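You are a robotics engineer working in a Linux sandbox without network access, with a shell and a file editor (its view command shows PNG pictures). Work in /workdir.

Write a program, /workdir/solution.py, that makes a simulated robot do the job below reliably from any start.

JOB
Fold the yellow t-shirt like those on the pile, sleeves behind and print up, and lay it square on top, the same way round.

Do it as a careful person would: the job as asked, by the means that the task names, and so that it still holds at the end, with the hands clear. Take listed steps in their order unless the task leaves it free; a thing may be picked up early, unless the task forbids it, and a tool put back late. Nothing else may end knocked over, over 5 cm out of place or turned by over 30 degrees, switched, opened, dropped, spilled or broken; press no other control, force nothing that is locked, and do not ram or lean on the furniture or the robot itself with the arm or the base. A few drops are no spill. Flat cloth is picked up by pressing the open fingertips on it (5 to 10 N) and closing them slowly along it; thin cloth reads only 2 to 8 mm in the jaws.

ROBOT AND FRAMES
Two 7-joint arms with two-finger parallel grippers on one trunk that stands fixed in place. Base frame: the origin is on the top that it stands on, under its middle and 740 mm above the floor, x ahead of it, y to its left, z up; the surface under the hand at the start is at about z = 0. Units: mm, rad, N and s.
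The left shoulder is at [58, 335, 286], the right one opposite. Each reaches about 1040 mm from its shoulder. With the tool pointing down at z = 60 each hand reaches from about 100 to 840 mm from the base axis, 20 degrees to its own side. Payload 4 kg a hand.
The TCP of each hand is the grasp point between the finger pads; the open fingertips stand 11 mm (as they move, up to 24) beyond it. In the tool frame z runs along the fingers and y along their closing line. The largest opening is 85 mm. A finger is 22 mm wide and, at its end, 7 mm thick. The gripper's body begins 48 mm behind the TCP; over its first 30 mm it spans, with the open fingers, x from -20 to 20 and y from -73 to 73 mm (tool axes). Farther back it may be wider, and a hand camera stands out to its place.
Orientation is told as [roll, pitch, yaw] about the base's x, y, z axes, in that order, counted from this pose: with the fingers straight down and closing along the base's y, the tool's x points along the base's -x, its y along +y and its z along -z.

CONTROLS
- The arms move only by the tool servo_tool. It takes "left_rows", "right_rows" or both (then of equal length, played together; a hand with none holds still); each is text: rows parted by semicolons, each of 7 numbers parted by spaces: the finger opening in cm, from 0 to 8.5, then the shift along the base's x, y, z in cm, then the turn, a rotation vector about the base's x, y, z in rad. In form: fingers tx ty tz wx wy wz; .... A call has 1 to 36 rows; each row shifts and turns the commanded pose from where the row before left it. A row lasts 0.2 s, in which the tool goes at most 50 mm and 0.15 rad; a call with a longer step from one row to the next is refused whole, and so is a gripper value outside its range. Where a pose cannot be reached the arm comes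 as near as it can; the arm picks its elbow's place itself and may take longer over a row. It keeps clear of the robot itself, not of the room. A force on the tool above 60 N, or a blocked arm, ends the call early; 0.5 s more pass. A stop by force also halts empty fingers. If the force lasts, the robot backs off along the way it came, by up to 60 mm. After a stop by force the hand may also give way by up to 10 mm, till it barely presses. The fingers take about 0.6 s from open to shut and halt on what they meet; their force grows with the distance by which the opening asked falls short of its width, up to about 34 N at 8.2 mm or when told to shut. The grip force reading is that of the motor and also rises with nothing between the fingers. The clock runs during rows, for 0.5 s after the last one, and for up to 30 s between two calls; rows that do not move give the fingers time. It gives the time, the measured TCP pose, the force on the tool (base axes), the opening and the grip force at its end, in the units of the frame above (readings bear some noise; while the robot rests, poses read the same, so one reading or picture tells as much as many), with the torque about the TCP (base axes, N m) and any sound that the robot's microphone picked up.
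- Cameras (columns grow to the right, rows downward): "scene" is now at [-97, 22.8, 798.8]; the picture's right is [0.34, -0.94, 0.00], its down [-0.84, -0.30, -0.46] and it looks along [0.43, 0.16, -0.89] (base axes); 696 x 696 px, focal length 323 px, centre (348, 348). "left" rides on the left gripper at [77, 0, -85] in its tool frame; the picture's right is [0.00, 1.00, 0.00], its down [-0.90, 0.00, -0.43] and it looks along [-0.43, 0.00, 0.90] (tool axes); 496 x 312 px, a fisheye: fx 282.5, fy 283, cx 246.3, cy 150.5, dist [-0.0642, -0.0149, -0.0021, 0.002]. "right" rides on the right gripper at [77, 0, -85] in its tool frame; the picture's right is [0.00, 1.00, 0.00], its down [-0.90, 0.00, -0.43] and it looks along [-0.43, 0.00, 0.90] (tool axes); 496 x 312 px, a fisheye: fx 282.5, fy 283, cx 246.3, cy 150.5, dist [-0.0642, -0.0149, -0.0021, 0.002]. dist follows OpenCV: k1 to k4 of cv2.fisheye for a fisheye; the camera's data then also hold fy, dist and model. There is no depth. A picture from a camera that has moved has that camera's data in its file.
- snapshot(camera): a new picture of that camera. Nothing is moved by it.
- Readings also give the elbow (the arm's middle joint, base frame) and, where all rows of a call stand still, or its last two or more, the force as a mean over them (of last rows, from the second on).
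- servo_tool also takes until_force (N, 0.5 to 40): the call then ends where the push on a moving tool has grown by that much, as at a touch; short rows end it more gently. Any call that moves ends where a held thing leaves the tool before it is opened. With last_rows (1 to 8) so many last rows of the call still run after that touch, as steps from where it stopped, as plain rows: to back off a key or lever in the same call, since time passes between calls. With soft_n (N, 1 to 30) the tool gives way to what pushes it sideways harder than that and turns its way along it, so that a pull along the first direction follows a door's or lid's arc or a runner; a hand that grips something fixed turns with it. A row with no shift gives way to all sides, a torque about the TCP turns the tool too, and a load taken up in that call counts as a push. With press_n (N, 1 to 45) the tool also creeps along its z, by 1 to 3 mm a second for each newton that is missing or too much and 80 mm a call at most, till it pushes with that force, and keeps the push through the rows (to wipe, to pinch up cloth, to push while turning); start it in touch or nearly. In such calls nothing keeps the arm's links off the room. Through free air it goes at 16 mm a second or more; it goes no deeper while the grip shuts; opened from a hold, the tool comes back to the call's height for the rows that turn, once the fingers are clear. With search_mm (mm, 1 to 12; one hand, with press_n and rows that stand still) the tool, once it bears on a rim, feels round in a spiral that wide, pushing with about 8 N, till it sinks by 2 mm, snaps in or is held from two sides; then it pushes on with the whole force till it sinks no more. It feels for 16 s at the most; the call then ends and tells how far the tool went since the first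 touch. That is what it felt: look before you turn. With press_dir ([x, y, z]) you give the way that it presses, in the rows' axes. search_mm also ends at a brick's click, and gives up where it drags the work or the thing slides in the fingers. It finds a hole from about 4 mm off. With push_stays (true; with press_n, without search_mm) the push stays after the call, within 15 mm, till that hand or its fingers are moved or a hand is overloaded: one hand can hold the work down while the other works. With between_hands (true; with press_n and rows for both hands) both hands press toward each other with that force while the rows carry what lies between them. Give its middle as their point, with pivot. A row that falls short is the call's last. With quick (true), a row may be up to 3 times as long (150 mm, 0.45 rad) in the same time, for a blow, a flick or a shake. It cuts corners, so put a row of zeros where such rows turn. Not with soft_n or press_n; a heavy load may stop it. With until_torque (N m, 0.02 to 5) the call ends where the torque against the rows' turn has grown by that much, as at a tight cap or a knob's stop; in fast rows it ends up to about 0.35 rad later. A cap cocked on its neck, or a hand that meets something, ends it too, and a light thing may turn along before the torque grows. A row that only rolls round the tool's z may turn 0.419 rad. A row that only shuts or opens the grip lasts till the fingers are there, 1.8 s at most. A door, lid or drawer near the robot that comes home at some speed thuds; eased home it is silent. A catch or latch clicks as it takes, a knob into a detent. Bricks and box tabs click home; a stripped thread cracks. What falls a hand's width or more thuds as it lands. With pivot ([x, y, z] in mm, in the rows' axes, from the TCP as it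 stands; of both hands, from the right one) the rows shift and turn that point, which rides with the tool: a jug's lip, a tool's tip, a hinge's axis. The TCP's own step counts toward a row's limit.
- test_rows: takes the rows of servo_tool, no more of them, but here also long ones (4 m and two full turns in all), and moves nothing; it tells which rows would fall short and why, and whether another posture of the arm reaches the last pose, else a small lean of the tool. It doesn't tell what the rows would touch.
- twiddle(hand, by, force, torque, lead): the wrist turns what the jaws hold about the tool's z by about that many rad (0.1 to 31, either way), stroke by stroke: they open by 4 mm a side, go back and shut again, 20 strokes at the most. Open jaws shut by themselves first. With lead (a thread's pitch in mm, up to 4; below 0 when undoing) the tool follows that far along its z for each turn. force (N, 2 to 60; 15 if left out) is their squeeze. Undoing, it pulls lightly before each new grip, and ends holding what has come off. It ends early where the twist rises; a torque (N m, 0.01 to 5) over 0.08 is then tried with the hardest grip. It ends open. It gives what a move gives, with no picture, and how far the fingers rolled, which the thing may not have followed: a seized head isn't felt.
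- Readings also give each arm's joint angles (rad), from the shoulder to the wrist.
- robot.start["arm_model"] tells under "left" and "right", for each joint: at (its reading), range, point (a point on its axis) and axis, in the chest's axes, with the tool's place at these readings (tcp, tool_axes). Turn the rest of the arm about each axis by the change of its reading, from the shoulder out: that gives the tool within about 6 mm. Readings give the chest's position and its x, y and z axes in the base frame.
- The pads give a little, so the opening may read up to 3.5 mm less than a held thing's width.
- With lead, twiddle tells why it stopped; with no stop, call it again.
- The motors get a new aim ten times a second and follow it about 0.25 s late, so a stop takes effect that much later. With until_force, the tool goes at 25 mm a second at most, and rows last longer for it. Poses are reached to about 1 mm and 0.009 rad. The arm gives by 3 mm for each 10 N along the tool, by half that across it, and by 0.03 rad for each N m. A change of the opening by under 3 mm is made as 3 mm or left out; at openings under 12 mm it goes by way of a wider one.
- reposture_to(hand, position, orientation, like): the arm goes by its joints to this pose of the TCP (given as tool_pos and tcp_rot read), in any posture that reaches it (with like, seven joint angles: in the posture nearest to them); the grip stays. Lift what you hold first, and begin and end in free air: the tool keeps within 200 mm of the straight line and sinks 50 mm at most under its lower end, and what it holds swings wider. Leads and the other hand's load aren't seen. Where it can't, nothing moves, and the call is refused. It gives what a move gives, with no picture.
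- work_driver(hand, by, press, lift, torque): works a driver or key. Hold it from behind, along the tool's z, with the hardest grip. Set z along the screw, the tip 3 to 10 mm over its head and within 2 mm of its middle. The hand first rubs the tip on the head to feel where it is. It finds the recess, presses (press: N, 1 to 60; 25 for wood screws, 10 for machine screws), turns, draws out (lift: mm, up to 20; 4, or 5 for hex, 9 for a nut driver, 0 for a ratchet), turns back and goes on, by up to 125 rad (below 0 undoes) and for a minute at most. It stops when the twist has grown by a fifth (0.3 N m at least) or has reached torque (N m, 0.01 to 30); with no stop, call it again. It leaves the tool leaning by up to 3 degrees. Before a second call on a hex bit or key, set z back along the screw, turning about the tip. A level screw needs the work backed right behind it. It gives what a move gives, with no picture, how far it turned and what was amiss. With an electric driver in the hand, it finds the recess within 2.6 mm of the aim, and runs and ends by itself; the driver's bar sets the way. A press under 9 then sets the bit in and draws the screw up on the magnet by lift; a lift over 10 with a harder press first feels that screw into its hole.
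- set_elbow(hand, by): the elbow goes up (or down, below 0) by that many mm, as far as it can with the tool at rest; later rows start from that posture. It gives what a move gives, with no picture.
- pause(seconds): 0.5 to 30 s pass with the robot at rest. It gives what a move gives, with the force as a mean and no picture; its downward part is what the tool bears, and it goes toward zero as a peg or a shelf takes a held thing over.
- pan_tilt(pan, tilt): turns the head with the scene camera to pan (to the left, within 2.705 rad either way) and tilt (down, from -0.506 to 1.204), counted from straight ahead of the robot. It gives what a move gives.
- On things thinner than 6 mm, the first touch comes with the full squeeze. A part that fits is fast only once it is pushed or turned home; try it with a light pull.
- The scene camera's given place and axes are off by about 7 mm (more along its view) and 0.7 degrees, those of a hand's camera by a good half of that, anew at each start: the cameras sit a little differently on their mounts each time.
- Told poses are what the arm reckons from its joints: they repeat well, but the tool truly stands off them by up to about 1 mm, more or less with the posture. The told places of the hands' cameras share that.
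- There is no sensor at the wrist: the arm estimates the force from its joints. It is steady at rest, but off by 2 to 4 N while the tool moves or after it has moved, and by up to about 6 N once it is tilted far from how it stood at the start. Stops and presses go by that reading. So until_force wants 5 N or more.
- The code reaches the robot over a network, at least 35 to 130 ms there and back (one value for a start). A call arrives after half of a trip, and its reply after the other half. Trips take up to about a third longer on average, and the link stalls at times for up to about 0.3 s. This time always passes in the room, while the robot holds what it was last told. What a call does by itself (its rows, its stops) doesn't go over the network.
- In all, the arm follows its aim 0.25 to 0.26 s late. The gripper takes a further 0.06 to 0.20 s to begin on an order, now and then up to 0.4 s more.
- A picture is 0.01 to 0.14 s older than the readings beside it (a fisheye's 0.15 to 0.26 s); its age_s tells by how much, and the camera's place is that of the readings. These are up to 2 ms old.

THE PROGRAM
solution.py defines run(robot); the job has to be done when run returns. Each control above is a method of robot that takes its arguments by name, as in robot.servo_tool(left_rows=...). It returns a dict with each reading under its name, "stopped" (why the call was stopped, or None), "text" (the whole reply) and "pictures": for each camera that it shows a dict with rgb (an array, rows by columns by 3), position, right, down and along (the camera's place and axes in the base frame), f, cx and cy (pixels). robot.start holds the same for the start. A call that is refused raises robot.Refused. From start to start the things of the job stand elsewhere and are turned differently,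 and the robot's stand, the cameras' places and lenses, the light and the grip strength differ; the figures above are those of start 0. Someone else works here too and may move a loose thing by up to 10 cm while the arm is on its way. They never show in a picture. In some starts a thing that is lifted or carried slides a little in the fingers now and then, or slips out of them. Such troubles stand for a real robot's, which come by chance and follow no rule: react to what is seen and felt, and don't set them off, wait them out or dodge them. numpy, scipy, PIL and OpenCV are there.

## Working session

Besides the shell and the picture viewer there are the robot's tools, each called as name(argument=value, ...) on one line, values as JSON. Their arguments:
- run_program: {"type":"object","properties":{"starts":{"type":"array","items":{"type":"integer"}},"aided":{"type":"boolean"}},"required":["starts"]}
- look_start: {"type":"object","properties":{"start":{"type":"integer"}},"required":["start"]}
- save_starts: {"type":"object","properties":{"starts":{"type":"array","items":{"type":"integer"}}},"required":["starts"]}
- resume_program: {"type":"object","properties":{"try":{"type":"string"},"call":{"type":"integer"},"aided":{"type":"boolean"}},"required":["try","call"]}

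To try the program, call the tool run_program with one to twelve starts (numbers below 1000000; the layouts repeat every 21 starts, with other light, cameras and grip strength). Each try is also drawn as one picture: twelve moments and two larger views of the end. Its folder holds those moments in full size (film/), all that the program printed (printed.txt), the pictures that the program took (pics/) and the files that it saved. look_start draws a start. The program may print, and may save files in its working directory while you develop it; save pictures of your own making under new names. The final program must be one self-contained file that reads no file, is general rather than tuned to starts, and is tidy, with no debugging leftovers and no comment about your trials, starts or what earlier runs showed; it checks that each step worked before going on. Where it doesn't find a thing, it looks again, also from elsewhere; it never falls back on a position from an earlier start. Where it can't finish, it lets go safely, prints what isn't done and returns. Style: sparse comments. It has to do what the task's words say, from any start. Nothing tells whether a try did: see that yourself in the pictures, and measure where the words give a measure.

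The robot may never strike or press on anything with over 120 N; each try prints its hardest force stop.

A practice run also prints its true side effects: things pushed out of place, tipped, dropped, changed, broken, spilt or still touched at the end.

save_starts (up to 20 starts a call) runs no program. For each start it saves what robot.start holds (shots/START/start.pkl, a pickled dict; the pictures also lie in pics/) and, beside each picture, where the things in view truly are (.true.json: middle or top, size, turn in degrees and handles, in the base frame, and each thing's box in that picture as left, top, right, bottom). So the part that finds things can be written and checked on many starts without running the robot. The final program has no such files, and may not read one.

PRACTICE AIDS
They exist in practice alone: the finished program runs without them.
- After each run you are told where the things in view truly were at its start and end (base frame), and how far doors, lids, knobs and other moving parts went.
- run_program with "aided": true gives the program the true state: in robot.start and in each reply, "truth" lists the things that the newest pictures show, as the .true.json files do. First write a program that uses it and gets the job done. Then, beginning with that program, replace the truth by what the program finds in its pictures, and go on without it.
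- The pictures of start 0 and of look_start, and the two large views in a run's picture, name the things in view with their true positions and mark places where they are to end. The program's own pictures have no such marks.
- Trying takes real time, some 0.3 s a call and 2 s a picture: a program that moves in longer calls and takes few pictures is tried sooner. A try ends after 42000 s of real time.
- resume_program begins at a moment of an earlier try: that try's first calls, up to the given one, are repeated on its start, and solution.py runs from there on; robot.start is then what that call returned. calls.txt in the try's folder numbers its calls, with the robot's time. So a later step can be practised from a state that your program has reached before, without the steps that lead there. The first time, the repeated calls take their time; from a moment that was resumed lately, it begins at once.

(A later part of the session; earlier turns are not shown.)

```bash
cd /workdir; cat src/d_cloth.py
```

```text
# ---------------------------------------------------------------- the shirt

class Cloth:
    """The loose shirt as seen from above."""

    def __init__(self, view, mask):
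        self.view, self.mask = view, mask
        self.gap = view.distance(mask)
        self.points = view.xy[mask][::5].astype(float)
        self.centre = self.points.mean(0)
        self.face_up = (view.blue() & mask).sum() * view.step ** 2 > 400
        contour = max(cv2.findContours(mask.astype(np.uint8), cv2.RETR_EXTERNAL, cv2.CHAIN_APPROX_NONE)[0], key=len)
        contour = contour[::1 if cv2.contourArea(contour, True) > 0 else -1, 0] * view.step + view.low
        contour = ndimage.gaussian_filter1d(contour, 2, axis=0, mode="wrap")
        self.rim = along_line(np.vstack([contour, contour[:1]]), 3)
        ahead, behind = np.roll(self.rim, -9, 0) - self.rim, self.rim - np.roll(self.rim, 9, 0)
        self.bend = wrap(heading(ahead) - heading(behind))
        self.out = -perp(unit(unit(ahead) + unit(behind)))
        peaks = self.bend == ndimage.maximum_filter1d(self.bend, 17, mode="wrap")
        self.corners = np.flatnonzero(peaks & (self.bend > 0.5))

    def stretch(self, first, last):
        """The outline from one index to another, anticlockwise."""
        return self.rim[(first + np.arange((last - first) % len(self.rim) + 1)) % len(self.rim)]

    def slimness(self, corner, radius):
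        """Near 1 for a narrow tip that sticks out, near 0 on a straight edge."""
        inside = (norm(self.points - self.rim[corner]) < radius).sum() * 5 * self.view.step ** 2
        return 1 - 2 * inside / (np.pi * radius ** 2)

    def reach(self, frame, u=None, v=None, side=1, width=8.0):
        """How far the cloth goes to one side along the line with this u, or with this v."""
        uv = frame.local(self.points)
        across, along = (uv[:, 0] - u, uv[:, 1]) if v is None else (uv[:, 1] - v, uv[:, 0])
        along = side * along[np.abs(across) < width]
        if len(along) < 10:
            raise Setback("the shirt is not where it should be")
        return side * np.partition(along, -3)[-3]

    def fit(self, frame, marks):
        """The frame moved so that these (u, v) lie on the outline, and how far off each of them is."""
        middle = marks.mean(0)

        def moved(x):
            turned = Frame((0, 0), frame.angle + x[2] / 200)
            return Frame(frame(*middle) + x[:2] - turned(*middle), turned.angle)

        def misses(x):
            return self.view.read(self.gap, moved(x).world(marks)).astype(float)

        x = optimize.least_squares(misses, np.zeros(3), lambda at: optimize.approx_fprime(at, misses, 0.7),
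                                   loss="soft_l1", f_scale=5).x
        return moved(x), misses(x)

    def hem(self):
        """The frame at the middle of the hem and the hem's width, if both its corners show."""
        found = []
        for first, last in itertools.permutations(self.corners, 2):
            a, b = self.rim[first], self.rim[last]
            width, inward = norm(b - a), perp(unit(b - a))
            if not 265 < width < 342 or np.abs(dot(self.stretch(first, last) - a, inward)).max() > 23:
                continue
            sides = [self.rim[(corner + step * 35) % len(self.rim)] - self.rim[corner]
                     for corner, step in ((first, -1), (last, 1))]
            squares = dot(np.array(sides), inward) / 105
            if squares.min() > 0.66 and squares.mean() > 0.81:
                found.append((squares.min() - abs(width - 305) / 200, Frame((a + b) / 2, heading(inward)), width))
        return max(found, key=lambda hem: hem[0])[1:] if found else None

    def flat_frame(self, hem):
        """The shirt's frame if it lies spread out, else None."""
        frame, misses = self.fit(hem, outline_marks(HALF_WIDTH, HALF_WIDTH))
        uv = frame.local(self.points)
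        sleeves = [self.reach(frame, v=300, side=side, width=35) * side for side in (-1, 1)]
        lengths = np.array([self.reach(frame, u=u, side=-1) for u in (-120, 0, 120)])
        stray = np.abs(uv[uv[:, 1] < 200, 0]).max() - HALF_WIDTH
        flat = np.abs(misses).max() < 14 and stray < 20 and min(sleeves) > 168 and np.abs(lengths + 5).max() < 18
        return frame if flat else None

    def strip_frame(self, frame):
        """The frame moved onto the middle line between two long creases."""
        heights = np.arange(40, 390, 40)
        for _ in range(2):
            slope, offset = np.polyfit(heights, self.sides(frame, heights).mean(0), 1)
            frame = Frame(frame(offset, 0), frame.angle + np.arctan(slope))
        return Frame(frame(0, np.median(self.ends(frame)[1]) - LENGTH + 3), frame.angle)

    def sides(self, frame, heights):
        """The u of the outline at these v, for the lower side and for the upper one."""
        return np.array([[self.reach(frame, v=v, side=side) for v in heights] for side in (-1, 1)])

    def ends(self, frame, middle=0.0):
        """The v of the outline near the middle, for the lower end and for the upper one."""
        return np.array([[self.reach(frame, u=middle + u, side=side) for u in (-50, 0, 50)] for side in (-1, 1)])


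def outline_marks(minus, plus):
    """Points of the sides, shoulders and collar that show while the shirt spans u from -minus to plus."""
    top = along_line(HALF_OUTLINE[5:], 10)
    marks = []
    for side, span in ((-1, minus), (1, plus)):
        half = [(u, v) for u, v in top if u < span - 18]
        if span == HALF_WIDTH:
            half += [(HALF_WIDTH + v / 52, v) for v in np.arange(45, 230, 15)]
        marks.append(np.array(half) * (side, 1))
    return np.vstack(marks)


# ---------------------------------------------------------------- choosing where to lay the shirt

HEM_LINE, SLEEVE_LINE, HALF_FOLD, HEM_GOAL, CORNER_U = 69.0, 85.0, 227.0, 408.0, 62.0
HEM_HOLD, HEM_HANG, PACK_HOLD = 16.0, 412.0, -52.0


class Layout:
    """Quick estimates of how well the hands can work at places, for many places at once."""

    def __init__(self, room):
        self.room = room
        cells = room.map.xy[1::3, 1::3]
        near = room.beyond_edge(cells).max(-1) < 180
        leans = LEANS[(np.round(LEANS / 0.125) % 2 == 0).all(1)]
        self.tables = {}
        for hand, z in itertools.product(HANDS, (10, 440)):
            poses = np.zeros((near.sum(), len(leans), 7), np.float32)
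            poses[..., :2], poses[..., 2], poses[..., 4:6] = cells[near][:, None], z, leans
            poses[..., 3] = azimuth(hand, poses)
            balls = arm_balls(hand, poses).astype(np.float32)
            balls[..., CAMERA, :] = balls[..., PALM, None, :]
            table = np.full(near.shape, 60.0)
            cost = room.pose_cost(hand, poses, balls) + (4 if z < 100 else 1) * norm(leans) ** 2
            table[near] = np.minimum(cost.min(1), 60)
            table = cv2.GaussianBlur(cv2.resize(table, room.map.quality.shape[::-1]), (0, 0), 1.3)
            self.tables[hand, z < 100] = table + 0.3 * ((norm(room.map.xy - SHOULDER[hand][:2]) - 450) / 150) ** 2
        places = grid(*(np.arange(low, high, 20) for low, high in zip(room.low, room.high)))
        places = places[room.lookup(np.minimum(self.tables["left", True], self.tables["right", True]), places) < 8]
        places = places[room.beyond_edge(places).max(-1) < 0]
        angles = heading(room.normals[0]) + np.arange(24) * np.pi / 12
        self.spots = Frame(np.repeat(places, len(angles), 0), np.tile(angles, len(places)))

    def hand_cost(self, hand, xy, low=True):
        return self.room.lookup(self.tables[hand, low], xy)

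    def pinch_cost(self, *places):
        return sum(self.room.lookup(self.room.pinch_cost, xy) for xy in places)

    def cloth_cost(self, frames, outline):
        outline = np.asarray(outline, float)
        rim = along_line(np.vstack([outline, outline[:1]]), 45)
        inner = (rim[::3] + outline.mean(0)) / 2
        return sum(self.room.lookup(self.room.cloth_cost, frames(u, v)) for u, v in np.vstack([rim, inner]))

    def pair_cost(self, left, right, low=True):
        a, b = SHOULDER["left"][:2], SHOULDER["right"][:2]
        gap = np.minimum(gap_to_segment(left, b, right), gap_to_segment(right, a, left))
        crossed = ((dot(perp(left - a), b - a) * dot(perp(left - a), right - a) < 0)
                   & (dot(perp(right - b), a - b) * dot(perp(right - b), left - b) < 0))
        # Hands that are close together have to turn their cameras away from each other.
        wound = sum(np.minimum(over(np.abs(wrap(heading(own - other) - azimuth(hand, own))) - 2.3, 0.25), 5)
                    for hand, own, other in (("left", left, right), ("right", right, left)))
        return (self.hand_cost("left", left, low) + self.hand_cost("right", right, low)
                + over(135 - np.where(crossed, -30, gap), 28) + wound * (norm(left - right) < 170))

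    def either_way(self, first, second):
        """Costs of two runs of places with the left hand on the first, and with it on the second."""
        return np.array([sum(map(self.pair_cost, a, b)) for a, b in ((first, second), (second, first))])

    def pile_cost(self, short):
        """Of laying the packet so far short of its place on the pile, for either way of the hands."""
        return self.either_way(*[[self.room.pile(s * CORNER_U, v + short) for v in (PACK_HOLD, 140)] for s in (1, -1)])

    def shortfalls(self):
        """How far short the packet may be laid, to be drawn on by one hand; the best first."""
        return sorted((0, 70, 120, 170), key=lambda short: self.pile_cost(short).min() + (short > 0) * 35 + short / 20)

    def place_cost(self, f):
        """Of a shirt lying in this frame, to be pinched there and turned to the pile's direction."""
        return (self.cloth_cost(f, OUTLINE) + 2 * wrap(f.angle - self.room.pile.angle - np.pi) ** 2
                + sum(self.pinch_cost(f(s * 145, 25), f(s * 195, 295), f(s * CORNER_U, -10)) for s in (-1, 1)))

    def folding_cost(self, f, short):
        """Of the hands' work on a shirt that lies face down in this frame."""
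        cost = self.either_way(*[[f(s * CORNER_U, 20), f(s * CORNER_U, HEM_GOAL)] for s in (-1, 1)]).min(0)
        for s in (-1, 1):
            cost = cost + self.either_way([f(s * 135, 25), f(s * 40, 25)], [f(s * 190, 295), f(-s * 10, 295)]).min(0)
        here, there = self.either_way(*[[f(s * CORNER_U, HALF_FOLD + 20)] for s in (-1, 1)]), self.pile_cost(short)
        return cost + np.minimum(*(2 * a + b for a, b in zip(here, there - there.min())))

    def lay_cost(self, sides, half, length):
        """Of drawing the cloth out at each spot, with the hands on these sides of it."""
        f = self.spots
        cost = self.room.lookup(self.room.fall_cost, f(0, length + 45)) * (1.0 if len(sides) == 1 else 0.15)
        for v, low in ((-20, True), (length + 45, False)):
            places = {hand: f(side * half, v) for hand, side in sides.items()}
            cost = cost + (self.pair_cost(places["left"], places["right"], low) if len(sides) == 2
                           else sum(self.hand_cost(hand, xy, low) for hand, xy in places.items()))
        return cost

    def hem_lay_cost(self):
        return np.minimum(*(self.lay_cost(dict(zip(HANDS, signs)), HALF_WIDTH - HEM_HOLD, HEM_HANG)
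                            for signs in ((1, -1), (-1, 1))))

    def near(self, spot, distance):
        return (norm(self.spots.origin - spot.origin) < distance) & (np.abs(wrap(self.spots.angle - spot.angle)) < 0.3)

    def best_spots(self, cost, count, apart=50):
        """Indices of the cheapest spots that are unlike each other."""
        for _ in range(count):
            best = cost.argmin()
            yield best
            cost = np.where(self.near(self.spots[best], apart), np.inf, cost)
```

```bash
cd /workdir; cat src/e_job.py
```

```text
# ---------------------------------------------------------------- the job

class Job:
    def __init__(self, robot):
        self.arms = Arms(robot)
        self.scenes = [self.arms.picture("scene", robot.start)]
        self.scene_shift = np.zeros(3)
        self.room = Room(self.scenes)
        self.arms.settle_in(self.room)
        self.layout = self.spot_cost = self.planned_for = None
        self.random = np.random.default_rng(0)
        self.round = self.hem_tries = self.take_off_tries = self.short = 0
        self.fair_cost = np.inf
        self.let_go_at = []

    # ------------------------------------------------------------ looking

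    def scene(self):
        picture = self.arms.picture("scene")
        return dict(picture, position=picture["position"] + self.scene_shift)

    def viewpoints(self, points, lacking, need, height, taken):
        """Hand poses that show the most of these points, best first."""
        options = []
        aim = points.mean(0)
        for hand in HANDS:
            x, y, turn, lean = grid(np.arange(-280, 281, 70), np.arange(-280, 281, 70),
                                    np.arange(-1.2, 1.3, 0.6), np.arange(-0.25, 1, 0.25)).T
            tips = aim + np.c_[x, y]
            out = azimuth(hand, tips)
            poses = np.c_[lifted(tips, height - 115), out + turn, way(out) * lean[:, None], np.full(len(x), 85)]
            balls = arm_balls(hand, poses)
            waiting = arm_balls(OTHER[hand], self.arms.home[OTHER[hand]])
            cost = self.room.pose_cost(hand, poses, balls) + clash_cost(balls, waiting, BALL_RADII + 25)
            poses, cost = poses[cost < 3], cost[cost < 3]
            axes, mount = np.stack(tool_axes(poses), 1)[:, None], self.arms.mount[hand]
            camera = dict(mount, **{name: mount[name] @ axes for name in ("right", "down", "along")},
                          position=poses[:, None, :3] + mount["position"] @ axes)
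            spots = lifted(points, 10)
            shown = sharpness(camera, spots) * in_sight(camera, *project(camera, spots))
            gain = ((shown > need * 1.1) + 0.4 * np.minimum(shown / need, 1.6)) @ lacking / lacking.sum()
            score = gain - 0.04 * cost - 0.05 * np.abs(poses[:, 3] - azimuth(hand, poses))
            for earlier_hand, earlier in taken:
                score -= 0.25 / len(taken) * (np.minimum(np.abs(poses[:, 3] - earlier[3]), 1)
                                              if earlier_hand == hand else 1.2)
                score -= (earlier_hand == hand) * (norm(poses[:, :2] - earlier[:2]) < 50)
            options += [(score[i], hand, poses[i]) for i in np.argsort(-score)[:3]]
        return [option[1:] for option in sorted(options, key=lambda option: -option[0])]

    def survey(self, wanted, z, height, most=5):
        """A top view in which the hands' cameras show the places that wanted(view) asks for."""
        view = TopView(self.room.low, self.room.high, z, 1.25)
        view.behind_pile = np.zeros(view.quality.shape, bool)

        def add(camera, weight):
            fresh = view.add(camera, weight)
            if self.room.pile is not None:
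                foot, eye = self.room.pile_outline(9), camera["position"]
                top = eye[:2] + (foot - eye[:2]) * (eye[2] - z) / (eye[2] - self.room.pile_top)
                view.behind_pile[fresh] = view.hull([*foot, *top])[fresh]

        self.arms.go_home()
        add(self.scene(), 0.2)
        need, taken = 170 / height, []
        while len(taken) < most:
            points = wanted(view)
            points = points[::1 + len(points) // 250]
            quality = view.read(view.quality, points)
            lacking = (quality < need * 0.9) + 3 * (quality < 0.01)
            if lacking.mean() < 0.04:
                break
            for hand, goal in self.viewpoints(points[lacking > 0], lacking[lacking > 0], need, height, taken):
                if taken and taken[-1][0] != hand:
                    self.arms.go_home()
                if not self.arms.move({hand: goal}, 20):
                    break
            else:
                break
            taken.append((hand, goal))
            add(self.arms.picture(hand), 1)
        self.arms.go_home()
        return view

    def table_points(self, view):
        points = view.xy[::32, ::32].reshape(-1, 2)
        return points[self.room.beyond_edge(points).max(-1) < 0]

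    def shirt_mask(self, view):
        cloth = view.garments() & ~view.behind_pile
        cloth = cv2.morphologyEx(cloth.astype(np.uint8), cv2.MORPH_OPEN, disc(4 / view.step))
        parts = pieces(cloth & (self.room.beyond_edge(view.xy).max(-1) < 60), 5000 / view.step ** 2)
        return ndimage.binary_fill_holes(parts[0]) if parts else None

    def see_shirt(self, height, z=4.0):
        def wanted(view):
            mask = self.shirt_mask(view)
            if mask is None:
                return self.table_points(view)
            points = view.xy[::14, ::14][(view.grown(mask, 20) & ~view.behind_pile)[::14, ::14]]
            posts = np.array([MAST[0, :2], *(shoulder[:2] for shoulder in SHOULDER.values())])
            return points[norm(points[:, None] - posts).min(1) > 72]

        view = self.survey(wanted, z, height, 4)
        mask = self.shirt_mask(view)
        if mask is None:
            raise Setback("the shirt is not in sight")
        return Cloth(view, mask)

    def see_pile(self):
        """Finds the pile, or finds it anew in case it was moved."""
        known = self.room.pile

        def packs(view):
            return [pack for pack in find_packs(view) if pack[0] > 0.3
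                    and (known is None or norm(pack[1].origin - known.origin) < 160)]

        def wanted(view):
            frame = next((pack[1] for pack in packs(view)), known)
            if frame is None:
                yellow = view.grown(view.yellow(), 40)[::16, ::16]
                return np.vstack([view.xy[::16, ::16][yellow], self.table_points(view)[::3]])
            return frame.world(grid(np.arange(-105, 106, 30), np.arange(-90, 161, 25)))

        view = self.survey(wanted, 2 * PACK_HEIGHT, 370, 3 if known else 6)
        found = packs(view)
        if found:
            self.room.note_pile(found[0][1], 2 * PACK_HEIGHT)
        return view if found else None

    def watch_pile(self):
        """Looks closely at the pile unless the scene camera shows it where it was."""
        place = self.room.pile.origin
        view = TopView(place - 260, place + 260, self.room.pile_top, 2)
        view.add(self.scene())
        if not any(norm(frame.origin - place) < 14 for _, frame, _ in find_packs(view)):
            self.see_pile()

    def take_bearings(self):
        """Finds the pile, and charts the room again with the scene camera set right by the hands' cameras."""
        close = self.see_pile() or self.see_pile()
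        if close is None:
            raise Stuck("no pile of folded shirts is in sight")
        self.scenes.append(self.scene())
        far = TopView(self.room.low, self.room.high, close.z, close.step)
        for picture in self.scenes:
            far.add(picture)
        weight = ((close.quality > 0.2) & (far.quality > 0))[::2, ::2].astype(np.float32)
        near_yellow, far_yellow = (view.yellow()[::2, ::2].astype(np.float32) * 2 - 1 for view in (close, far))
        fits = cv2.matchTemplate(far_yellow * (far.quality > 0)[::2, ::2], (near_yellow * weight)[16:-16, 16:-16], cv2.TM_CCORR)
        self.scene_shift[:2] = (16 - np.array(cv2.minMaxLoc(fits)[3])) * 2 * close.step
        room = Room([dict(picture, position=picture["position"] + self.scene_shift) for picture in self.scenes])
        room.note_pile(self.room.pile, self.room.pile_top)
        self.room = room
        self.arms.settle_in(room)

    # ------------------------------------------------------------ spreading

    def act(self, groups, good=12.0, pace=1.0):
        """Carries out the best errand of the first group that has one within reach."""
        self.arms.go_home()
        for errands in groups:
            plan = choose_plan(self.arms, errands, good)
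            if plan:
                self.let_go_at = [route[-5][:2] for _, route in plan.errand.values()]
                return carry_out(self.arms, plan.paths, pace)
        raise Setback("the hands cannot get at the shirt")

    def lay_options(self, grips, length, future, sides=None):
        """Ways to lift the cloth by these grips and draw it out, as (cost, grips by hand, sides, spot)."""
        options = []
        half = norm(grips[0].at - grips[-1].at) / 2
        for hands in itertools.permutations(HANDS, len(grips)):
            held = dict(zip(hands, grips))
            pick = (self.layout.pair_cost(held["left"].at, held["right"].at) if len(grips) == 2
                    else self.layout.hand_cost(hands[0], grips[0].at))
            for signs in [sides] if sides else [(1, -1), (-1, 1)][:len(grips)]:
                placed = dict(zip(hands, signs))
                cost = pick + future + self.layout.lay_cost(placed, half, length)
                options += [(cost[i], held, placed, self.layout.spots[i]) for i in self.layout.best_spots(cost, 3)]
        return sorted(options, key=lambda option: option[0])[:6]

    @staticmethod
    def hauls(centre, options, length):
        for cost, held, sides, spot in options:
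            if cost < 150:
                bar = np.mean([grip.at for grip in held.values()], 0)
                yield cost, haul_errand(held, sides, (bar + centre) / 2, spot, length)

    def both_ways(self, a, b):
        """Cost for places that are to be pinched next, with either hand at either of them."""
        ways = self.layout.either_way([a], [b])
        return self.layout.pinch_cost(a, b) + ways.min(0) + 0.6 * np.minimum(ways.max(0), 15)

    def tosses(self, cloth):
        """Groups of errands that open the shirt up by two of its corners, or else by one."""
        layout, f, rim = self.layout, self.layout.spots, cloth.rim
        grips = {i: Grip(rim[i], cloth.out[i], 26) for i in cloth.corners}
        merit = {i: cloth.slimness(i, 120) - 0.002 * layout.pinch_cost(grip.at)
                 + self.random.normal() * 0.02 * max(self.round - 3, 0) for i, grip in grips.items()}
        old = {i: any(norm(rim[i] - place) < 70 for place in self.let_go_at) for i in grips}
        tip = {i: merit[i] + cloth.slimness(i, 60) for i in grips}
        pairs = [(norm(rim[a] - rim[b]) / 125 + tip[a] + tip[b] - 4 * (old[a] and old[b]), a, b)
                 for a, b in itertools.combinations(grips, 2) if norm(rim[a] - rim[b]) > 310]
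        for _, a, b in sorted(pairs, reverse=True)[:3]:
            half = norm(rim[a] - rim[b]) / 2
            future = (layout.cloth_cost(f, [(half, -25), (165, 320), (-165, 320), (-half, -25)])
                      + self.both_ways(f(-140, 285), f(140, 285)))
            yield self.hauls(cloth.centre, self.lay_options([grips[a], grips[b]], 340, future), 340)
        for i in sorted(grips, key=lambda i: 0.5 * old[i] - merit[i] - norm(rim[i] - cloth.centre) / 600)[:5]:
            yield self.hauls(cloth.centre, self.lay_options([grips[i]], 450, self.trailing_cost()), 450)
        if self.room.pile_gap(rim).min() < 30:
            yield from self.take_offs(self.room.pile)

    def trailing_cost(self):
        """Of a shirt that one hand has drawn out at each spot."""
        layout, f = self.layout, self.layout.spots
        return (layout.cloth_cost(f, [(35, -30), (115, 260), (70, 450), (-70, 450), (-115, 260), (-35, -30)])
                + layout.pinch_cost(f(0, -10), f(0, 430))
                + sum(layout.either_way([f(0, 0)], [f(u, 410)]).min(0) for u in (-50, 50)))

    def take_offs(self, place):
        """Groups of errands that take a shirt lying in this frame from the pile back to the table."""
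        spots = [(55, 80), (-55, 80), (0, 40), (55, -20), (-55, -20)]
        for u, v in np.roll(spots, -self.take_off_tries, 0):
            grip = Grip(place(u, v), place.v, 0, self.room.pile_top, 0.3)
            yield self.hauls(self.room.pile(0, 36), self.lay_options([grip], 450, self.trailing_cost()), 450)

    def hem_lays(self, cloth, hem, width):
        """Groups of errands that lay the shirt flat and face down for folding, or else let the hands change sides."""
        layout, f = self.layout, self.layout.spots
        grips = [Grip(hem(u, cloth.reach(hem, u=u, side=-1)), -hem.v, 26, strictness=4)
                 for u in np.array([1, -1]) * (width / 2 - HEM_HOLD)]
        half = norm(grips[0].at - grips[1].at) / 2
        again = self.both_ways(f(-half, 0), f(half, 0))
        future = self.spot_cost - self.spot_cost.min() + 0.3 * again
        options = self.lay_options(grips, HEM_HANG, future, (-1, 1) if cloth.face_up else (1, -1))
        self.hem_tries += 1
        if options[0][0] < 1.3 * (future + layout.hem_lay_cost()).min() + 12 * self.hem_tries:
            yield self.hauls(cloth.centre, options, HEM_HANG)
        future = layout.cloth_cost(f, OUTLINE - (0, 20)) + 2 * again
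        yield self.hauls(cloth.centre, self.lay_options(grips, HEM_HANG, future), HEM_HANG)

    def spread(self, cloth):
        """The shirt's frame if it is ready for folding; else takes a step toward that."""
        hem = cloth.hem()
        frame = hem and cloth.flat_frame(hem[0])
        if frame and not cloth.face_up:
            if self.rehearse(cloth, frame, self.fair_cost) < self.fair_cost:
                self.hem_tries = 0
                return frame
            self.spot_cost = self.spot_cost + 12 * self.layout.near(Frame(frame(0, 20), frame.angle), 50)
            self.fair_cost += 8
        if hem and (frame or self.hem_tries < 3):
            return self.act(itertools.chain(self.hem_lays(cloth, *hem), self.tosses(cloth)))
        self.hem_tries = 0
        return self.act(self.tosses(cloth))

    # ------------------------------------------------------------ folding

    def folds(self, moves, z):
        """Errands that take each (grip, end) over with one hand."""
        errands = []
        for hands in itertools.permutations(HANDS):
            errand = {hand: (grip, fold_route(grip, end, z)) for hand, (grip, end) in zip(hands, moves)}
            errands.append((self.layout.pair_cost(errand["left"][0].at, errand["right"][0].at), errand))
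        return sorted(errands, key=lambda errand: errand[0])

    def side_folds(self, cloth, frame, side):
        moves = []
        for v, line in ((cloth.reach(frame, u=side * 135, side=-1) + 20, HEM_LINE), (305, SLEEVE_LINE)):
            grip = Grip(frame(cloth.reach(frame, v=v, side=side), v), frame.u * side, strictness=4)
            moves.append((grip, frame(2 * side * line - frame.local(grip.at)[0], v)))
        return self.folds(moves, 10)

    def half_folds(self, cloth, frame):
        across = [cloth.reach(frame, v=45, side=side) - side * 12 for side in (-1, 1)]
        hem = np.array([cloth.reach(frame, u=u - np.sign(u) * 8, side=-1) for u in across])
        return self.folds([(Grip(frame(u, v), -frame.v, strictness=8), frame(u, HEM_GOAL + hem.mean() - v))
                           for u, v in zip(across, hem)], 16)

    def stackings(self, packet, frame):
        """Errands that take the packet by its fold, turn it over and draw it onto the pile."""
        pile, top = self.room.pile, self.room.pile_top
        low, high = np.median(packet.sides(frame, (265, 285, 305)), 1)
        errands = []
        for worse, inset, drag, stroke in ((0, 20, 5, 26), (3, 14, -14, 14), (3, 28, -14, 14)):
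            across = low + inset, high - inset
            fold = [packet.reach(frame, u=u, side=-1) for u in across]
            grips = [Grip(frame(u, v), -frame.v, strictness=10) for u, v in zip(across, fold)]
            half, length = (high - low) / 2 - inset, LENGTH - np.mean(fold) - 2
            target = Frame(pile(0, PACK_HOLD + self.short + (LENGTH - HALF_FOLD - length) / 2),
                           pile.angle + np.clip((fold[1] - fold[0]) / (2 * half), -0.08, 0.08))
            for hands in itertools.permutations(HANDS):
                held, sides = dict(zip(hands, grips)), dict(zip(hands, (1, -1)))
                cost = (self.layout.pair_cost(held["left"].at, held["right"].at)
                        + self.layout.pair_cost(*(target(sides[hand] * half, 0) for hand in HANDS)))
                errands.append((worse + cost, haul_errand(held, sides, frame((low + high) / 2, 390), target, length,
                                                          (top * (self.short == 0), top), drag, stroke, 5)))
        errands.sort(key=lambda errand: errand[0])
        return [errand for errand in errands if errand[0] < errands[0][0] + 15]

    def drawings(self, start):
        """Errands that draw a packet, laid short with its fold here, to its place by one hand."""
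        pile = self.room.pile
        grip = Grip(start - pile.v * 26, -pile.v, z=self.room.pile_top, strictness=10)
        route = draw_route(grip, pile(0, pile.local(grip.at)[1] - self.short))
        return sorted(((self.layout.hand_cost(hand, grip.at), {hand: (grip, route)}) for hand in HANDS),
                      key=lambda errand: errand[0])

    def rehearse(self, cloth, frame, limit):
        """The cost of all that is to follow with the shirt lying here; endless if it is over the limit."""
        def strip(low):
            corners = [(-HEM_LINE - 3, low), (HEM_LINE + 3, low), (SLEEVE_LINE + 3, 420), (-SLEEVE_LINE - 3, 420)]
            return Cloth(cloth.view, cloth.view.polygon(frame.world(corners)))

        cost = self.layout.place_cost(frame)
        for errands in (self.half_folds(strip(0), frame), self.stackings(strip(HALF_FOLD), frame),
                        self.side_folds(cloth, frame, -1), self.side_folds(cloth, frame, 1)):
            plan = choose_plan(self.arms, errands, 7, min(limit - cost, 150))
            if plan is None:
                return np.inf
            cost += plan.cost
        return cost

    def choose_spots(self):
        """Rehearses the folding at the likeliest spots, and notes what it costs at each."""
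        self.arms.go_home()
        self.planned_for, self.layout = self.room.pile, Layout(self.room)
        layout, view = self.layout, TopView(self.room.low, self.room.high, 0, 1.25)
        frames, laying = Frame(layout.spots(0, -20), layout.spots.angle), layout.hem_lay_cost()
        for self.short in layout.shortfalls():
            rough = laying + layout.place_cost(frames) + layout.folding_cost(frames, self.short)
            self.spot_cost = np.full(len(rough), np.inf)
            for i in layout.best_spots(rough, 14, 90):
                shirt = Cloth(view, view.polygon(frames[i].world(OUTLINE)))
                self.spot_cost[i] = self.rehearse(shirt, frames[i], self.spot_cost.min() + 15)
            self.fair_cost = 1.2 * self.spot_cost.min() + 18
            if self.fair_cost < np.inf:
                return
        raise Stuck("there is no room to fold it within reach of the pile")

    @staticmethod
    def check_crease(cloth, frame, side):
        heights = np.arange(40, 390, 40)
        misses = side * cloth.sides(frame, heights)[int(side > 0)] - np.interp(heights, (20, 305), (HEM_LINE, SLEEVE_LINE))
        if np.sort(np.abs(misses))[-2] > 17:
            raise Setback("a side did not fold straight")

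    def fold(self, cloth, frame):
        """Folds the sides and then the lower half onto the back; returns the packet and its frame."""
        self.act([self.side_folds(cloth, frame, -1)])
        cloth = self.see_shirt(450)
        frame, _ = cloth.fit(frame, outline_marks(SLEEVE_LINE, HALF_WIDTH))
        self.check_crease(cloth, frame, -1)
        self.act([self.side_folds(cloth, frame, 1)])
        cloth = self.see_shirt(450)
        frame = cloth.strip_frame(frame)
        self.check_crease(cloth, frame, 1)
        self.act([self.half_folds(cloth, frame)], 5)
        packet = self.see_shirt(400, 10)
        if np.abs(packet.ends(frame)[0] - HALF_FOLD).max() > 26:
            raise Setback("the lower half did not fold straight")
        return packet, frame

    # ------------------------------------------------------------ stacking

    def faults(self, before):
        """The frame of the shirt on the pile, and by what share of the allowance it misses being neat."""
        pile = self.room.pile
        around = pile.world(grid(np.arange(-120, 121, 30), np.arange(-100, 171, 30)))
        view = self.survey(lambda _: around, self.room.pile_top + 20, 380, 3)
        own = next((pack[1] for pack in find_packs(view) if norm(pack[1].origin - pile.origin) < 120), None)
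        if own is None:
            return pile, np.inf
        rim = Cloth(view, view.footprint(own.origin)).rim
        uv = own.local(rim[before.read(before.distance(before.footprint(pile.origin)), rim) > 6])
        sticking_out = (np.abs(uv - (0, 30)) - (PACK_HALF_WIDTH, 114)).max(initial=0)
        overhang, shift = self.room.pile_gap(rim).max(), np.abs(pile.local(own.origin) - (0, 6)).max()
        return own, max(sticking_out / 16, overhang / 22, shift / 28, abs(wrap(own.angle - pile.angle)) / 0.15)

    def stack(self, packet, frame):
        """Lays the packet on the pile; returns its frame there and how far it is from neat."""
        before = self.see_pile()
        if before is None:
            raise Setback("the pile is not in sight")
        self.act([self.stackings(packet, frame)], 5, 0.55)
        if self.short:
            self.act([self.drawings(np.mean(self.let_go_at, 0))], 5, 0.4)
        return self.faults(before)

    def step(self):
        """Looks at the shirt and takes the job on from how it lies; returns whether it is done."""
        self.watch_pile()
        if self.planned_for is None or norm(self.planned_for.origin - self.room.pile.origin) > 35:
            self.choose_spots()
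        try:
            cloth = self.see_shirt(420)
        except Setback:
            self.take_off_tries += 1
            if self.take_off_tries > 8:
                raise Stuck("the shirt is not in sight") from None
            return self.act(self.take_offs(self.room.pile))
        self.take_off_tries = 0
        frame = self.spread(cloth)
        if frame is None:
            return False
        place, fault = self.stack(*self.fold(cloth, frame))
        if fault < 1:
            return True
        if self.round > ROUNDS - 8:
            raise Stuck("it lies on the pile, but not neatly")
        return self.act(self.take_offs(place))

    def do(self):
        self.take_bearings()
        trouble = "the shirt would not lie flat"
        for self.round in range(ROUNDS):
            try:
                if self.step():
                    return
            except Setback as setback:
                trouble = str(setback)
                self.arms.let_go()
        raise Stuck(trouble)


ROUNDS = 45


def run(robot):
    job = None
    try:
        job = Job(robot)
        job.do()
    except (Stuck, robot.Refused) as reason:
        if job is not None:
            job.arms.let_go()
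        print(f"The shirt is not folded and on the pile: {reason}")
```

```bash
cd /workdir; for s in 0 8; do echo "--- $s"; tail -25 /tmp/m_start$s/log.txt | cut -c1-200; done; cat dev/spy.py; cat dev/x4.py
```

```text
--- 0
  [1] t=4.1 (1) 18q l:[358 581 200] y-0.0 q7 -0.0 l[0. 0.] el17 w85.0 F0 r:[ 433 -445  200] y0.0 q7 0.3 l[-0. -0.] el87 w85.0 F0 
  [2] repos right q3 0.88 -> 0.00 
  [4] t=7.0 (2) 4q l:[245 296 255] y0.0 q7 0.3 l[0. 0.] el74 w85.0 F0 
  [6] t=8.5 (3) 5q l:[269 471 255] y-0.6 q7 0.6 l[0.2 0.1] el3 w85.0 F0 
  [8] t=10.2 (4) 6q l:[358 581 200] y-0.0 q7 -0.0 l[-0.  0.] el8 w85.0 F0 
PILE [257.  437.6] 193.5 match 0.34 r 45.4
ROOM [727.5 150.3 443.5 495.9] [0 0 0 1] shift [0. 0. 0.] home [358.3 581.2] [ 432.6 -445.3] cpu 4.7
SPOT inf/999 [106.  26.] @14 short 170 place 2 14 x cpu 65
SPOT inf/999 [ 88. -59.] @-31 short 170 place 2 9 x cpu 73
SPOT inf/999 [ 220. -188.] @74 short 170 place 3 3 x cpu 47
SPOT inf/999 [105. -69.] @-1 short 170 place 4 33 x cpu 74
SPOT inf/999 [155. 209.] @-61 short 170 place 4 2 x cpu 51
SPOT inf/999 [ 135. -246.] @59 short 170 place 2 2 x cpu 47
SPOT inf/999 [126.  37.] @-16 short 170 place 7 13 x cpu 68
SPOT inf/999 [220. 131.] @-76 short 170 place 6 7 x cpu 58
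SPOT inf/999 [151.  26.] @-46 short 170 place 8 2 x cpu 55
--- 8
== stackings call 179
PLAN call 180 cpu 31.7 l [344.3 -37.3] -> [ 154.2 -515.4] maxlean 1.00 r [246.2 -94.6] -> [ 139.6 -628.1] maxlean 0.28 costs 8.0 [ 13   8 283  42  28 999  10  36  15  19  25  97 999 999   9 999 999 99
  [181] t=175.7 (625) 13q l:[354 -54  93] y1.4 q7 -1.2 l[-0.1 -0.1] el10 w38.0 F0 r:[ 256 -111   93] y-0.3 q7 -0.8 l[0.1 0.1] el55 w38.0 F0 
  [182] t=176.8 (625) 3 l:[354 -54  10] y1.4 q7 -1.0 l[-0.2 -0.1] el23 w38.0 F0 r:[ 256 -111    8] y-0.3 q7 -1.1 l[0.1 0. ] el40 w38.0 F0 
  [183] t=179.3 (625) 10p l:[344 -37  10] y1.4 q7 -1.0 l[-0.2 -0.1] el24 w4.0 F0 r:[246 -95   8] y-0.4 q7 -1.1 l[0.1 0. ] el41 w4.0 F0 
  [184] t=187.0 (625) 36 l:[ 336 -282  298] y2.2 q7 -2.1 l[-0.1 -0.3] el6 w4.0 F0 r:[ 281 -381  295] y1.3 q7 1.0 l[0.  0.1] el138 w4.0 F0 
  [185] t=193.3 (625) 29 l:[ 154 -515   59] y2.9 q7 -2.3 l[-0.4 -0.6] el26 w4.0 F0 r:[ 140 -628   54] y2.7 q7 1.4 l[-0.1 -0.1] el186 w4.0 F0 
  [186] t=195.0 (625) 6 l:[ 128 -512  152] y2.9 q7 -2.4 l[-0.5 -0.6] el27 w24.0 F0 r:[ 114 -625  143] y2.8 q7 1.8 l[-0.1 -0.1] el172 w24.0 F0 
  [187] t=200.1 (625) 23q l:[450 330 200] y0.0 q7 0.0 l[-0.  0.] el3 w85.0 F0 r:[ 358 -581  200] y0.0 q7 -0.3 l[ 0. -0.] el77 w85.0 F0 
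  [188] repos right q3 2.33 -> 0.00 
== drawings call 188
PLAN call 189 cpu 0.3 r [ 148.9 -572. ] -> [ -19.9 -551.3] maxlean 0.12 costs 0.0 [0]
  [190] t=203.0 (626) 4q r:[ 130 -570  132] y-0.4 q7 -0.3 l[-0. -0.] el8 w38.0 F0 
  [191] t=203.9 (626) 2 r:[ 130 -570   50] y-0.4 q7 -0.1 l[0.  0.1] el27 w38.0 F0 
  [192] t=206.4 (626) 10p r:[ 149 -572   50] y-0.5 q7 -0.1 l[0.  0.1] el26 w4.0 F0 
  [193] t=208.9 (626) 10 r:[ -20 -551   53] y0.2 q7 0.4 l[0.  0.1] el37 w4.0 F0 
  [194] t=210.4 (626) 5 r:[ -46 -548  140] y0.3 q7 0.4 l[ 0. -0.] el6 w24.0 F0 
  [195] t=212.3 (626) 7q r:[ 358 -581  200] y0.0 q7 -0.1 l[0. 0.] el26 w85.0 F0 
  [197] t=213.6 (627) 4q r:[  69 -632  265] y-0.6 q7 -0.6 l[ 0. -0.] el4 w85.0 F0 
  [199] t=214.9 (627) 4q r:[ -55 -512  265] y0.0 q7 -0.2 l[ 0. -0.] el64 w85.0 F0 
  [201] t=216.8 (628) 7q r:[ 358 -581  200] y0.0 q7 -0.1 l[0. 0.] el25 w85.0 F0 
== RESULT 10_end fault 7.41 [-8.6  0.7] -4.0 
== O call 201
== t1 call 201 
LAY 60.8:[ 504. -394.]@120 60.9:[ 464. -454.]@105 60.9:[364.   6.]@-75


# ======== dev only
import os, re, time, pickle, traceback
LOG=open('log.txt','w',buffering=1); T0=time.time(); S={'n':0,'truth':None,'k':0,'t':0}
np.set_printoptions(precision=1,suppress=True,linewidth=200)
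def log(*a): print(*a,file=LOG)
def variant(): return int(re.search(r'start(\d+)',os.getcwd()).group(1))//21
class Spy:
    def __init__(s,r): s.r=r; s.start=r.start; s.Refused=r.Refused; s.arms=None; s.note(r.start)
    def note(s,o):
        for t in o.get('truth') or []:
            if 'souvenir' in t['name']: S['truth']=t
            elif 'folded' in t['name'] and t['centre'][2]>20: S['pile']=t
    def __getattr__(s,n):
        def f(**k):
            try: o=getattr(s.r,n)(**k)
            except s.Refused as e: log('  REFUSED',n,str(e)[:200]); raise
            S['n']+=1; s.note(o)
            if n=='test_rows':
                S['text']=o['text']
                if 'fall short' in o['text']: log(f"  [{S['n']}] test:",re.sub(r'row \d+(, \d+)+','rows',o['text'])[:300].replace('\n',' / '))
            elif n=='reposture_to': log(f"  [{S['n']}] repos {k['hand']} q3 {s.arms.joints(k['hand'])[2]:.2f} -> {o[k['hand']+'_joint angles'][2]:.2f}",o['stopped'] or '')
            elif n=='servo_tool':
                S['t']=o['time']; d=''
                if s.arms:
                    s.arms.reading=o
                    for h in HANDS:
                        if h+'_rows' in k:
                            p=s.arms.pose(h); e=norm(arm_balls(h,p)[ELBOW]-o[h+'_elbow'])
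                            d+=f" {h[0]}:{p[:3].round().astype(int)} y{p[3]-azimuth(h,p):.1f} q7 {o[h+'_joint angles'][6]:.1f} l{p[4:6]} el{e:.0f} w{o[h+'_width']} F{norm(np.array(o[h+'_wrist_force'])):.0f}"
                rows=max(v.count(';')+1 for a,v in k.items() if a.endswith('_rows'))
                log(f"  [{S['n']}] t={o['time']} ({time.time()-T0:.0f}) {rows}{'q' if k.get('quick') else 'p' if k.get('press_n') else ''}"+d,('STOPPED '+str(o['stopped'])) if o['stopped'] else '')
            return o
        return f
def wrap_(owner,name,before=None,after=None):
    f=getattr(owner,name) if not isinstance(owner,dict) else owner[name]
    def g(*a,**k):
        if before: before(*a,**k)
        t=time.process_time()
        try: r=f(*a,**k)
        except (Setback,Stuck) as e:
            if not getattr(e,'told',0): log('!!',name,type(e).__name__,e); e.told=1
            raise
        S['cpu']=time.process_time()-t
        if after: after(r,*a,**k)
        return r
    if isinstance(owner,dict): owner[name]=g
    else: setattr(owner,name,g)
def keep(view,name,centre,mask=None):
    S['k']+=1; c=view.pixel(centre).astype(int); R=280
    lo=np.maximum(c-R,0); sl=np.s_[lo[1]:lo[1]+2*R,lo[0]:lo[0]+2*R]
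    S['last']=f"{S['k']:02d}_{name}"
    S['rec']=dict(rgb=view.rgb[sl],quality=view.quality[sl].astype('f2'),mask=None if mask is None else mask[sl],low=view.low+lo*view.step,step=view.step,z=view.z,truth=S['truth'],pile=S.get('pile'),call=S['n'],marks=[])
    save()
def save(): pickle.dump(S['rec'],open(S['last']+'.pkl','wb'))
def saw_shirt(c,job,*a):
    keep(c.view,'shirt',c.centre,c.mask); t=S['truth']
    log(f"SHIRT {S['last']} call {S['n']} t={S['t']} centre {c.centre} area {c.mask.sum()*c.view.step**2/1000:.0f} up {c.face_up}",*( [np.array(t[k]).astype(int).tolist() for k in('own_corners','neck')]+[t['top_z']] if t else []))
def saw_pile(v,job):
    if v is None: return log('PILE not found')
    p=job.room.pile; t=S.get('pile'); m=find_packs(v)[0]
    if job.planned_for is None: keep(v,'pile',p.origin)
    log(f"PILE {p(0,36)} {np.degrees(p.angle):.1f} match {m[0]:.2f} r {m[2]:.1f}",*([ 'off',p.local(np.array(t['centre'][:2])),round(np.degrees(wrap(np.radians(t['yaw']+90)-p.angle)),1)] if t else []))
def planned(r,arms,*a,**k):
    costs=np.minimum(S.pop('costs',[]),999).round().astype(int)
    if S.get('dry'): return S['dry'].append(('x' if r is None else f'{r.cost:.0f}')+'!'*S.pop('nos',0))
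    if r is None: return log('PLAN none',costs)
    log(f"PLAN call {S['n']} cpu {S['cpu']:.1f}",*[f"{h[0]} {g.at} -> {rt[-5][:2]} maxlean {norm(r.paths[h][:,4:6]).max():.2f}" for h,(g,rt) in r.errand.items()],'costs',r.cost.round(),costs)
    if 'rec' in S: S['rec']['marks']+=[(h,g.at,g.out,rt[-5][:2]) for h,(g,rt) in r.errand.items()]; save()
def tested(ok,arms,paths):
    if ok: return
    S['nos']=S.get('nos',0)+1; S['k2']=S.get('k2',0)+1
    if S['k2']<60: pickle.dump((paths,{h:arms.joints(h) for h in HANDS},S.get('text')),open(f"no{S['k2']:02d}.pk",'wb'))
wrap_(Arms,'in_reach',after=tested)
G=globals()
wrap_(Job,'see_shirt',after=saw_shirt); wrap_(Job,'see_pile',after=saw_pile); wrap_(G,'choose_plan',after=planned)
wrap_(G,'choose_plan',before=lambda *a,**k:S.update(costs=[]))
wrap_(Arms,'joined',after=lambda r,*a:S.setdefault('costs',[]).append(r[0]))
wrap_(Job,'take_bearings',after=lambda r,j:log('ROOM',j.room.edges,j.room.open*1,'shift',j.scene_shift,'home',*[h[:2] for h in j.arms.home.values()],f"cpu {S['cpu']:.1f}"))
wrap_(Job,'hauls',before=lambda c,o,l:log('==',{450:'t1',340:'t2'}.get(l,'hem'),'call',S['n'],'\nLAY',*[f"{x[0]:.1f}:{x[3].origin.round()}@{np.degrees(wrap(x[3].angle)):.0f}" for x in o[:3]]))
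Job.hauls=staticmethod(Job.hauls)
for n_ in('fold','side_folds','half_folds','stackings','drawings'): wrap_(Job,n_,before=lambda *a,n_=n_,**k:S.get('dry') or log('==',n_,'call',S['n']))
def rehearsed(r,job,c,f,lim):
    log('SPOT' if S.get('choosing') else '== can',f"{r:.0f}/{min(lim,999):.0f}",f.origin.round(),f"@{np.degrees(wrap(f.angle)):.0f} short {job.short} place {job.layout.place_cost(f):.0f}",*S.pop('dry')[1:],f"cpu {S['cpu']:.0f}")
wrap_(Job,'rehearse',before=lambda *a:S.update(dry=[''],nos=0),after=rehearsed)
wrap_(Job,'choose_spots',before=lambda *a:S.update(choosing=1),after=lambda *a:(S.update(choosing=0),log('CHOSEN cpu',round(S['cpu']))))
wrap_(Cloth,'fit',after=lambda r,*a:log('  fit',r[0].origin,f"{np.degrees(r[0].angle):.1f} miss {r[1].min():.0f}..{r[1].max():.0f}"))
_init=Arms.__init__
def _i(s,r): _init(s,r); r.arms=s
Arms.__init__=_i
def last_look(job):
    p=job.room.pile
    v=job.survey(lambda v:p.world(grid(np.arange(-120,121,30),np.arange(-100,171,30))),56,380,3); keep(v,'end',p(0,36))
    S['rec']['frame']=(p.origin,p.angle); save(); log('END',S['truth'])
wrap_(Job,'survey',after=lambda v,*a,**k:S.update(view=v))
def judged(r,job,before):
    p=job.room.pile; v=S['view']; keep(v,'end',p(0,36),v.footprint(p.origin)); S['rec']['frame']=(p.origin,p.angle); S['rec']['before']=before.xy[before.footprint(p.origin)][::1]; save()
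    t=S['truth']; q=S.get('pile'); d=''
    if t and q:
        f=Frame(q['centre'][:2],np.radians(q['yaw']+90)); loc=lambda k:f.local(np.array(t[k])[...,:2]).round().astype(int).tolist()
        d=f"box {loc('corners')} own {loc('own_corners')} neck {loc('neck')} top {t['top_z']}"
    log(f"== RESULT {S['last']} fault {r[1]:.2f}",p.local(r[0].origin),round(np.degrees(wrap(r[0].angle-p.angle)),1),d)
wrap_(Job,'faults',after=judged)
wrap_(Job,'take_offs',before=lambda *a:log('== O call',S['n']))
def too_long(*a):
    if time.time()-T0>LIMIT: raise Stuck('dev time limit')
LIMIT=4500
wrap_(Job,'watch_pile',before=too_long)
_run=run
def run(robot):
    try: _run(Spy(robot))
    except Exception as e: log(traceback.format_exc()); print('CRASH',repr(e)[:200])
    log('DONE t',S['t'],'real',round(time.time()-T0))

# ---- watch the stack carry (truth of the hem corners), and the foreseen elbows
_follow=Arms.follow
def hang(arms,tag):
    arms.robot.snapshot(camera='scene'); t=S['truth']
    if t:
        a,b=arms.pose('left')[:3],arms.pose('right')[:3]; m=(a+b)/2; f=Frame(m[:2],heading(perp(b[:2]-a[:2])))
        log('HANG',tag,f'bar {norm(a-b):.0f} z {m[2]:.0f}',*[np.r_[f.local(np.array(p[:2])),p[2]-m[2]].round().astype(int) for p in t['own_corners']+[t['neck']]])
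def follow(self,paths,quick=False,slack=10.,pace=1.):
    if pace<1 and S['truth']:
        z=paths['left'][:,2]; high=np.flatnonzero(z>z.max()-9); hang(self,'shut')
        for tag,a,b in (('hang',0,high[0]+1),('over',high[0]+1,high[-1]+1),('end',high[-1]+1,len(z))):
            r=_follow(self,{h:p[a:b] for h,p in paths.items()},quick,slack,pace) if b>a else None
            if r: return r
            hang(self,tag)
        return None
    want={h:self.chains[h].course(self.joints(h),np.vstack([self.pose(h),p[:,:7]]))[0][-1] for h,p in paths.items()}
    r=_follow(self,paths,quick,slack,pace); off=max(norm(want[h]-self.reading[h+'_elbow']) for h in want)
    if off>45 and not r: log(f'  ELBOW off {off:.0f}')
    return r
Arms.follow=follow
```

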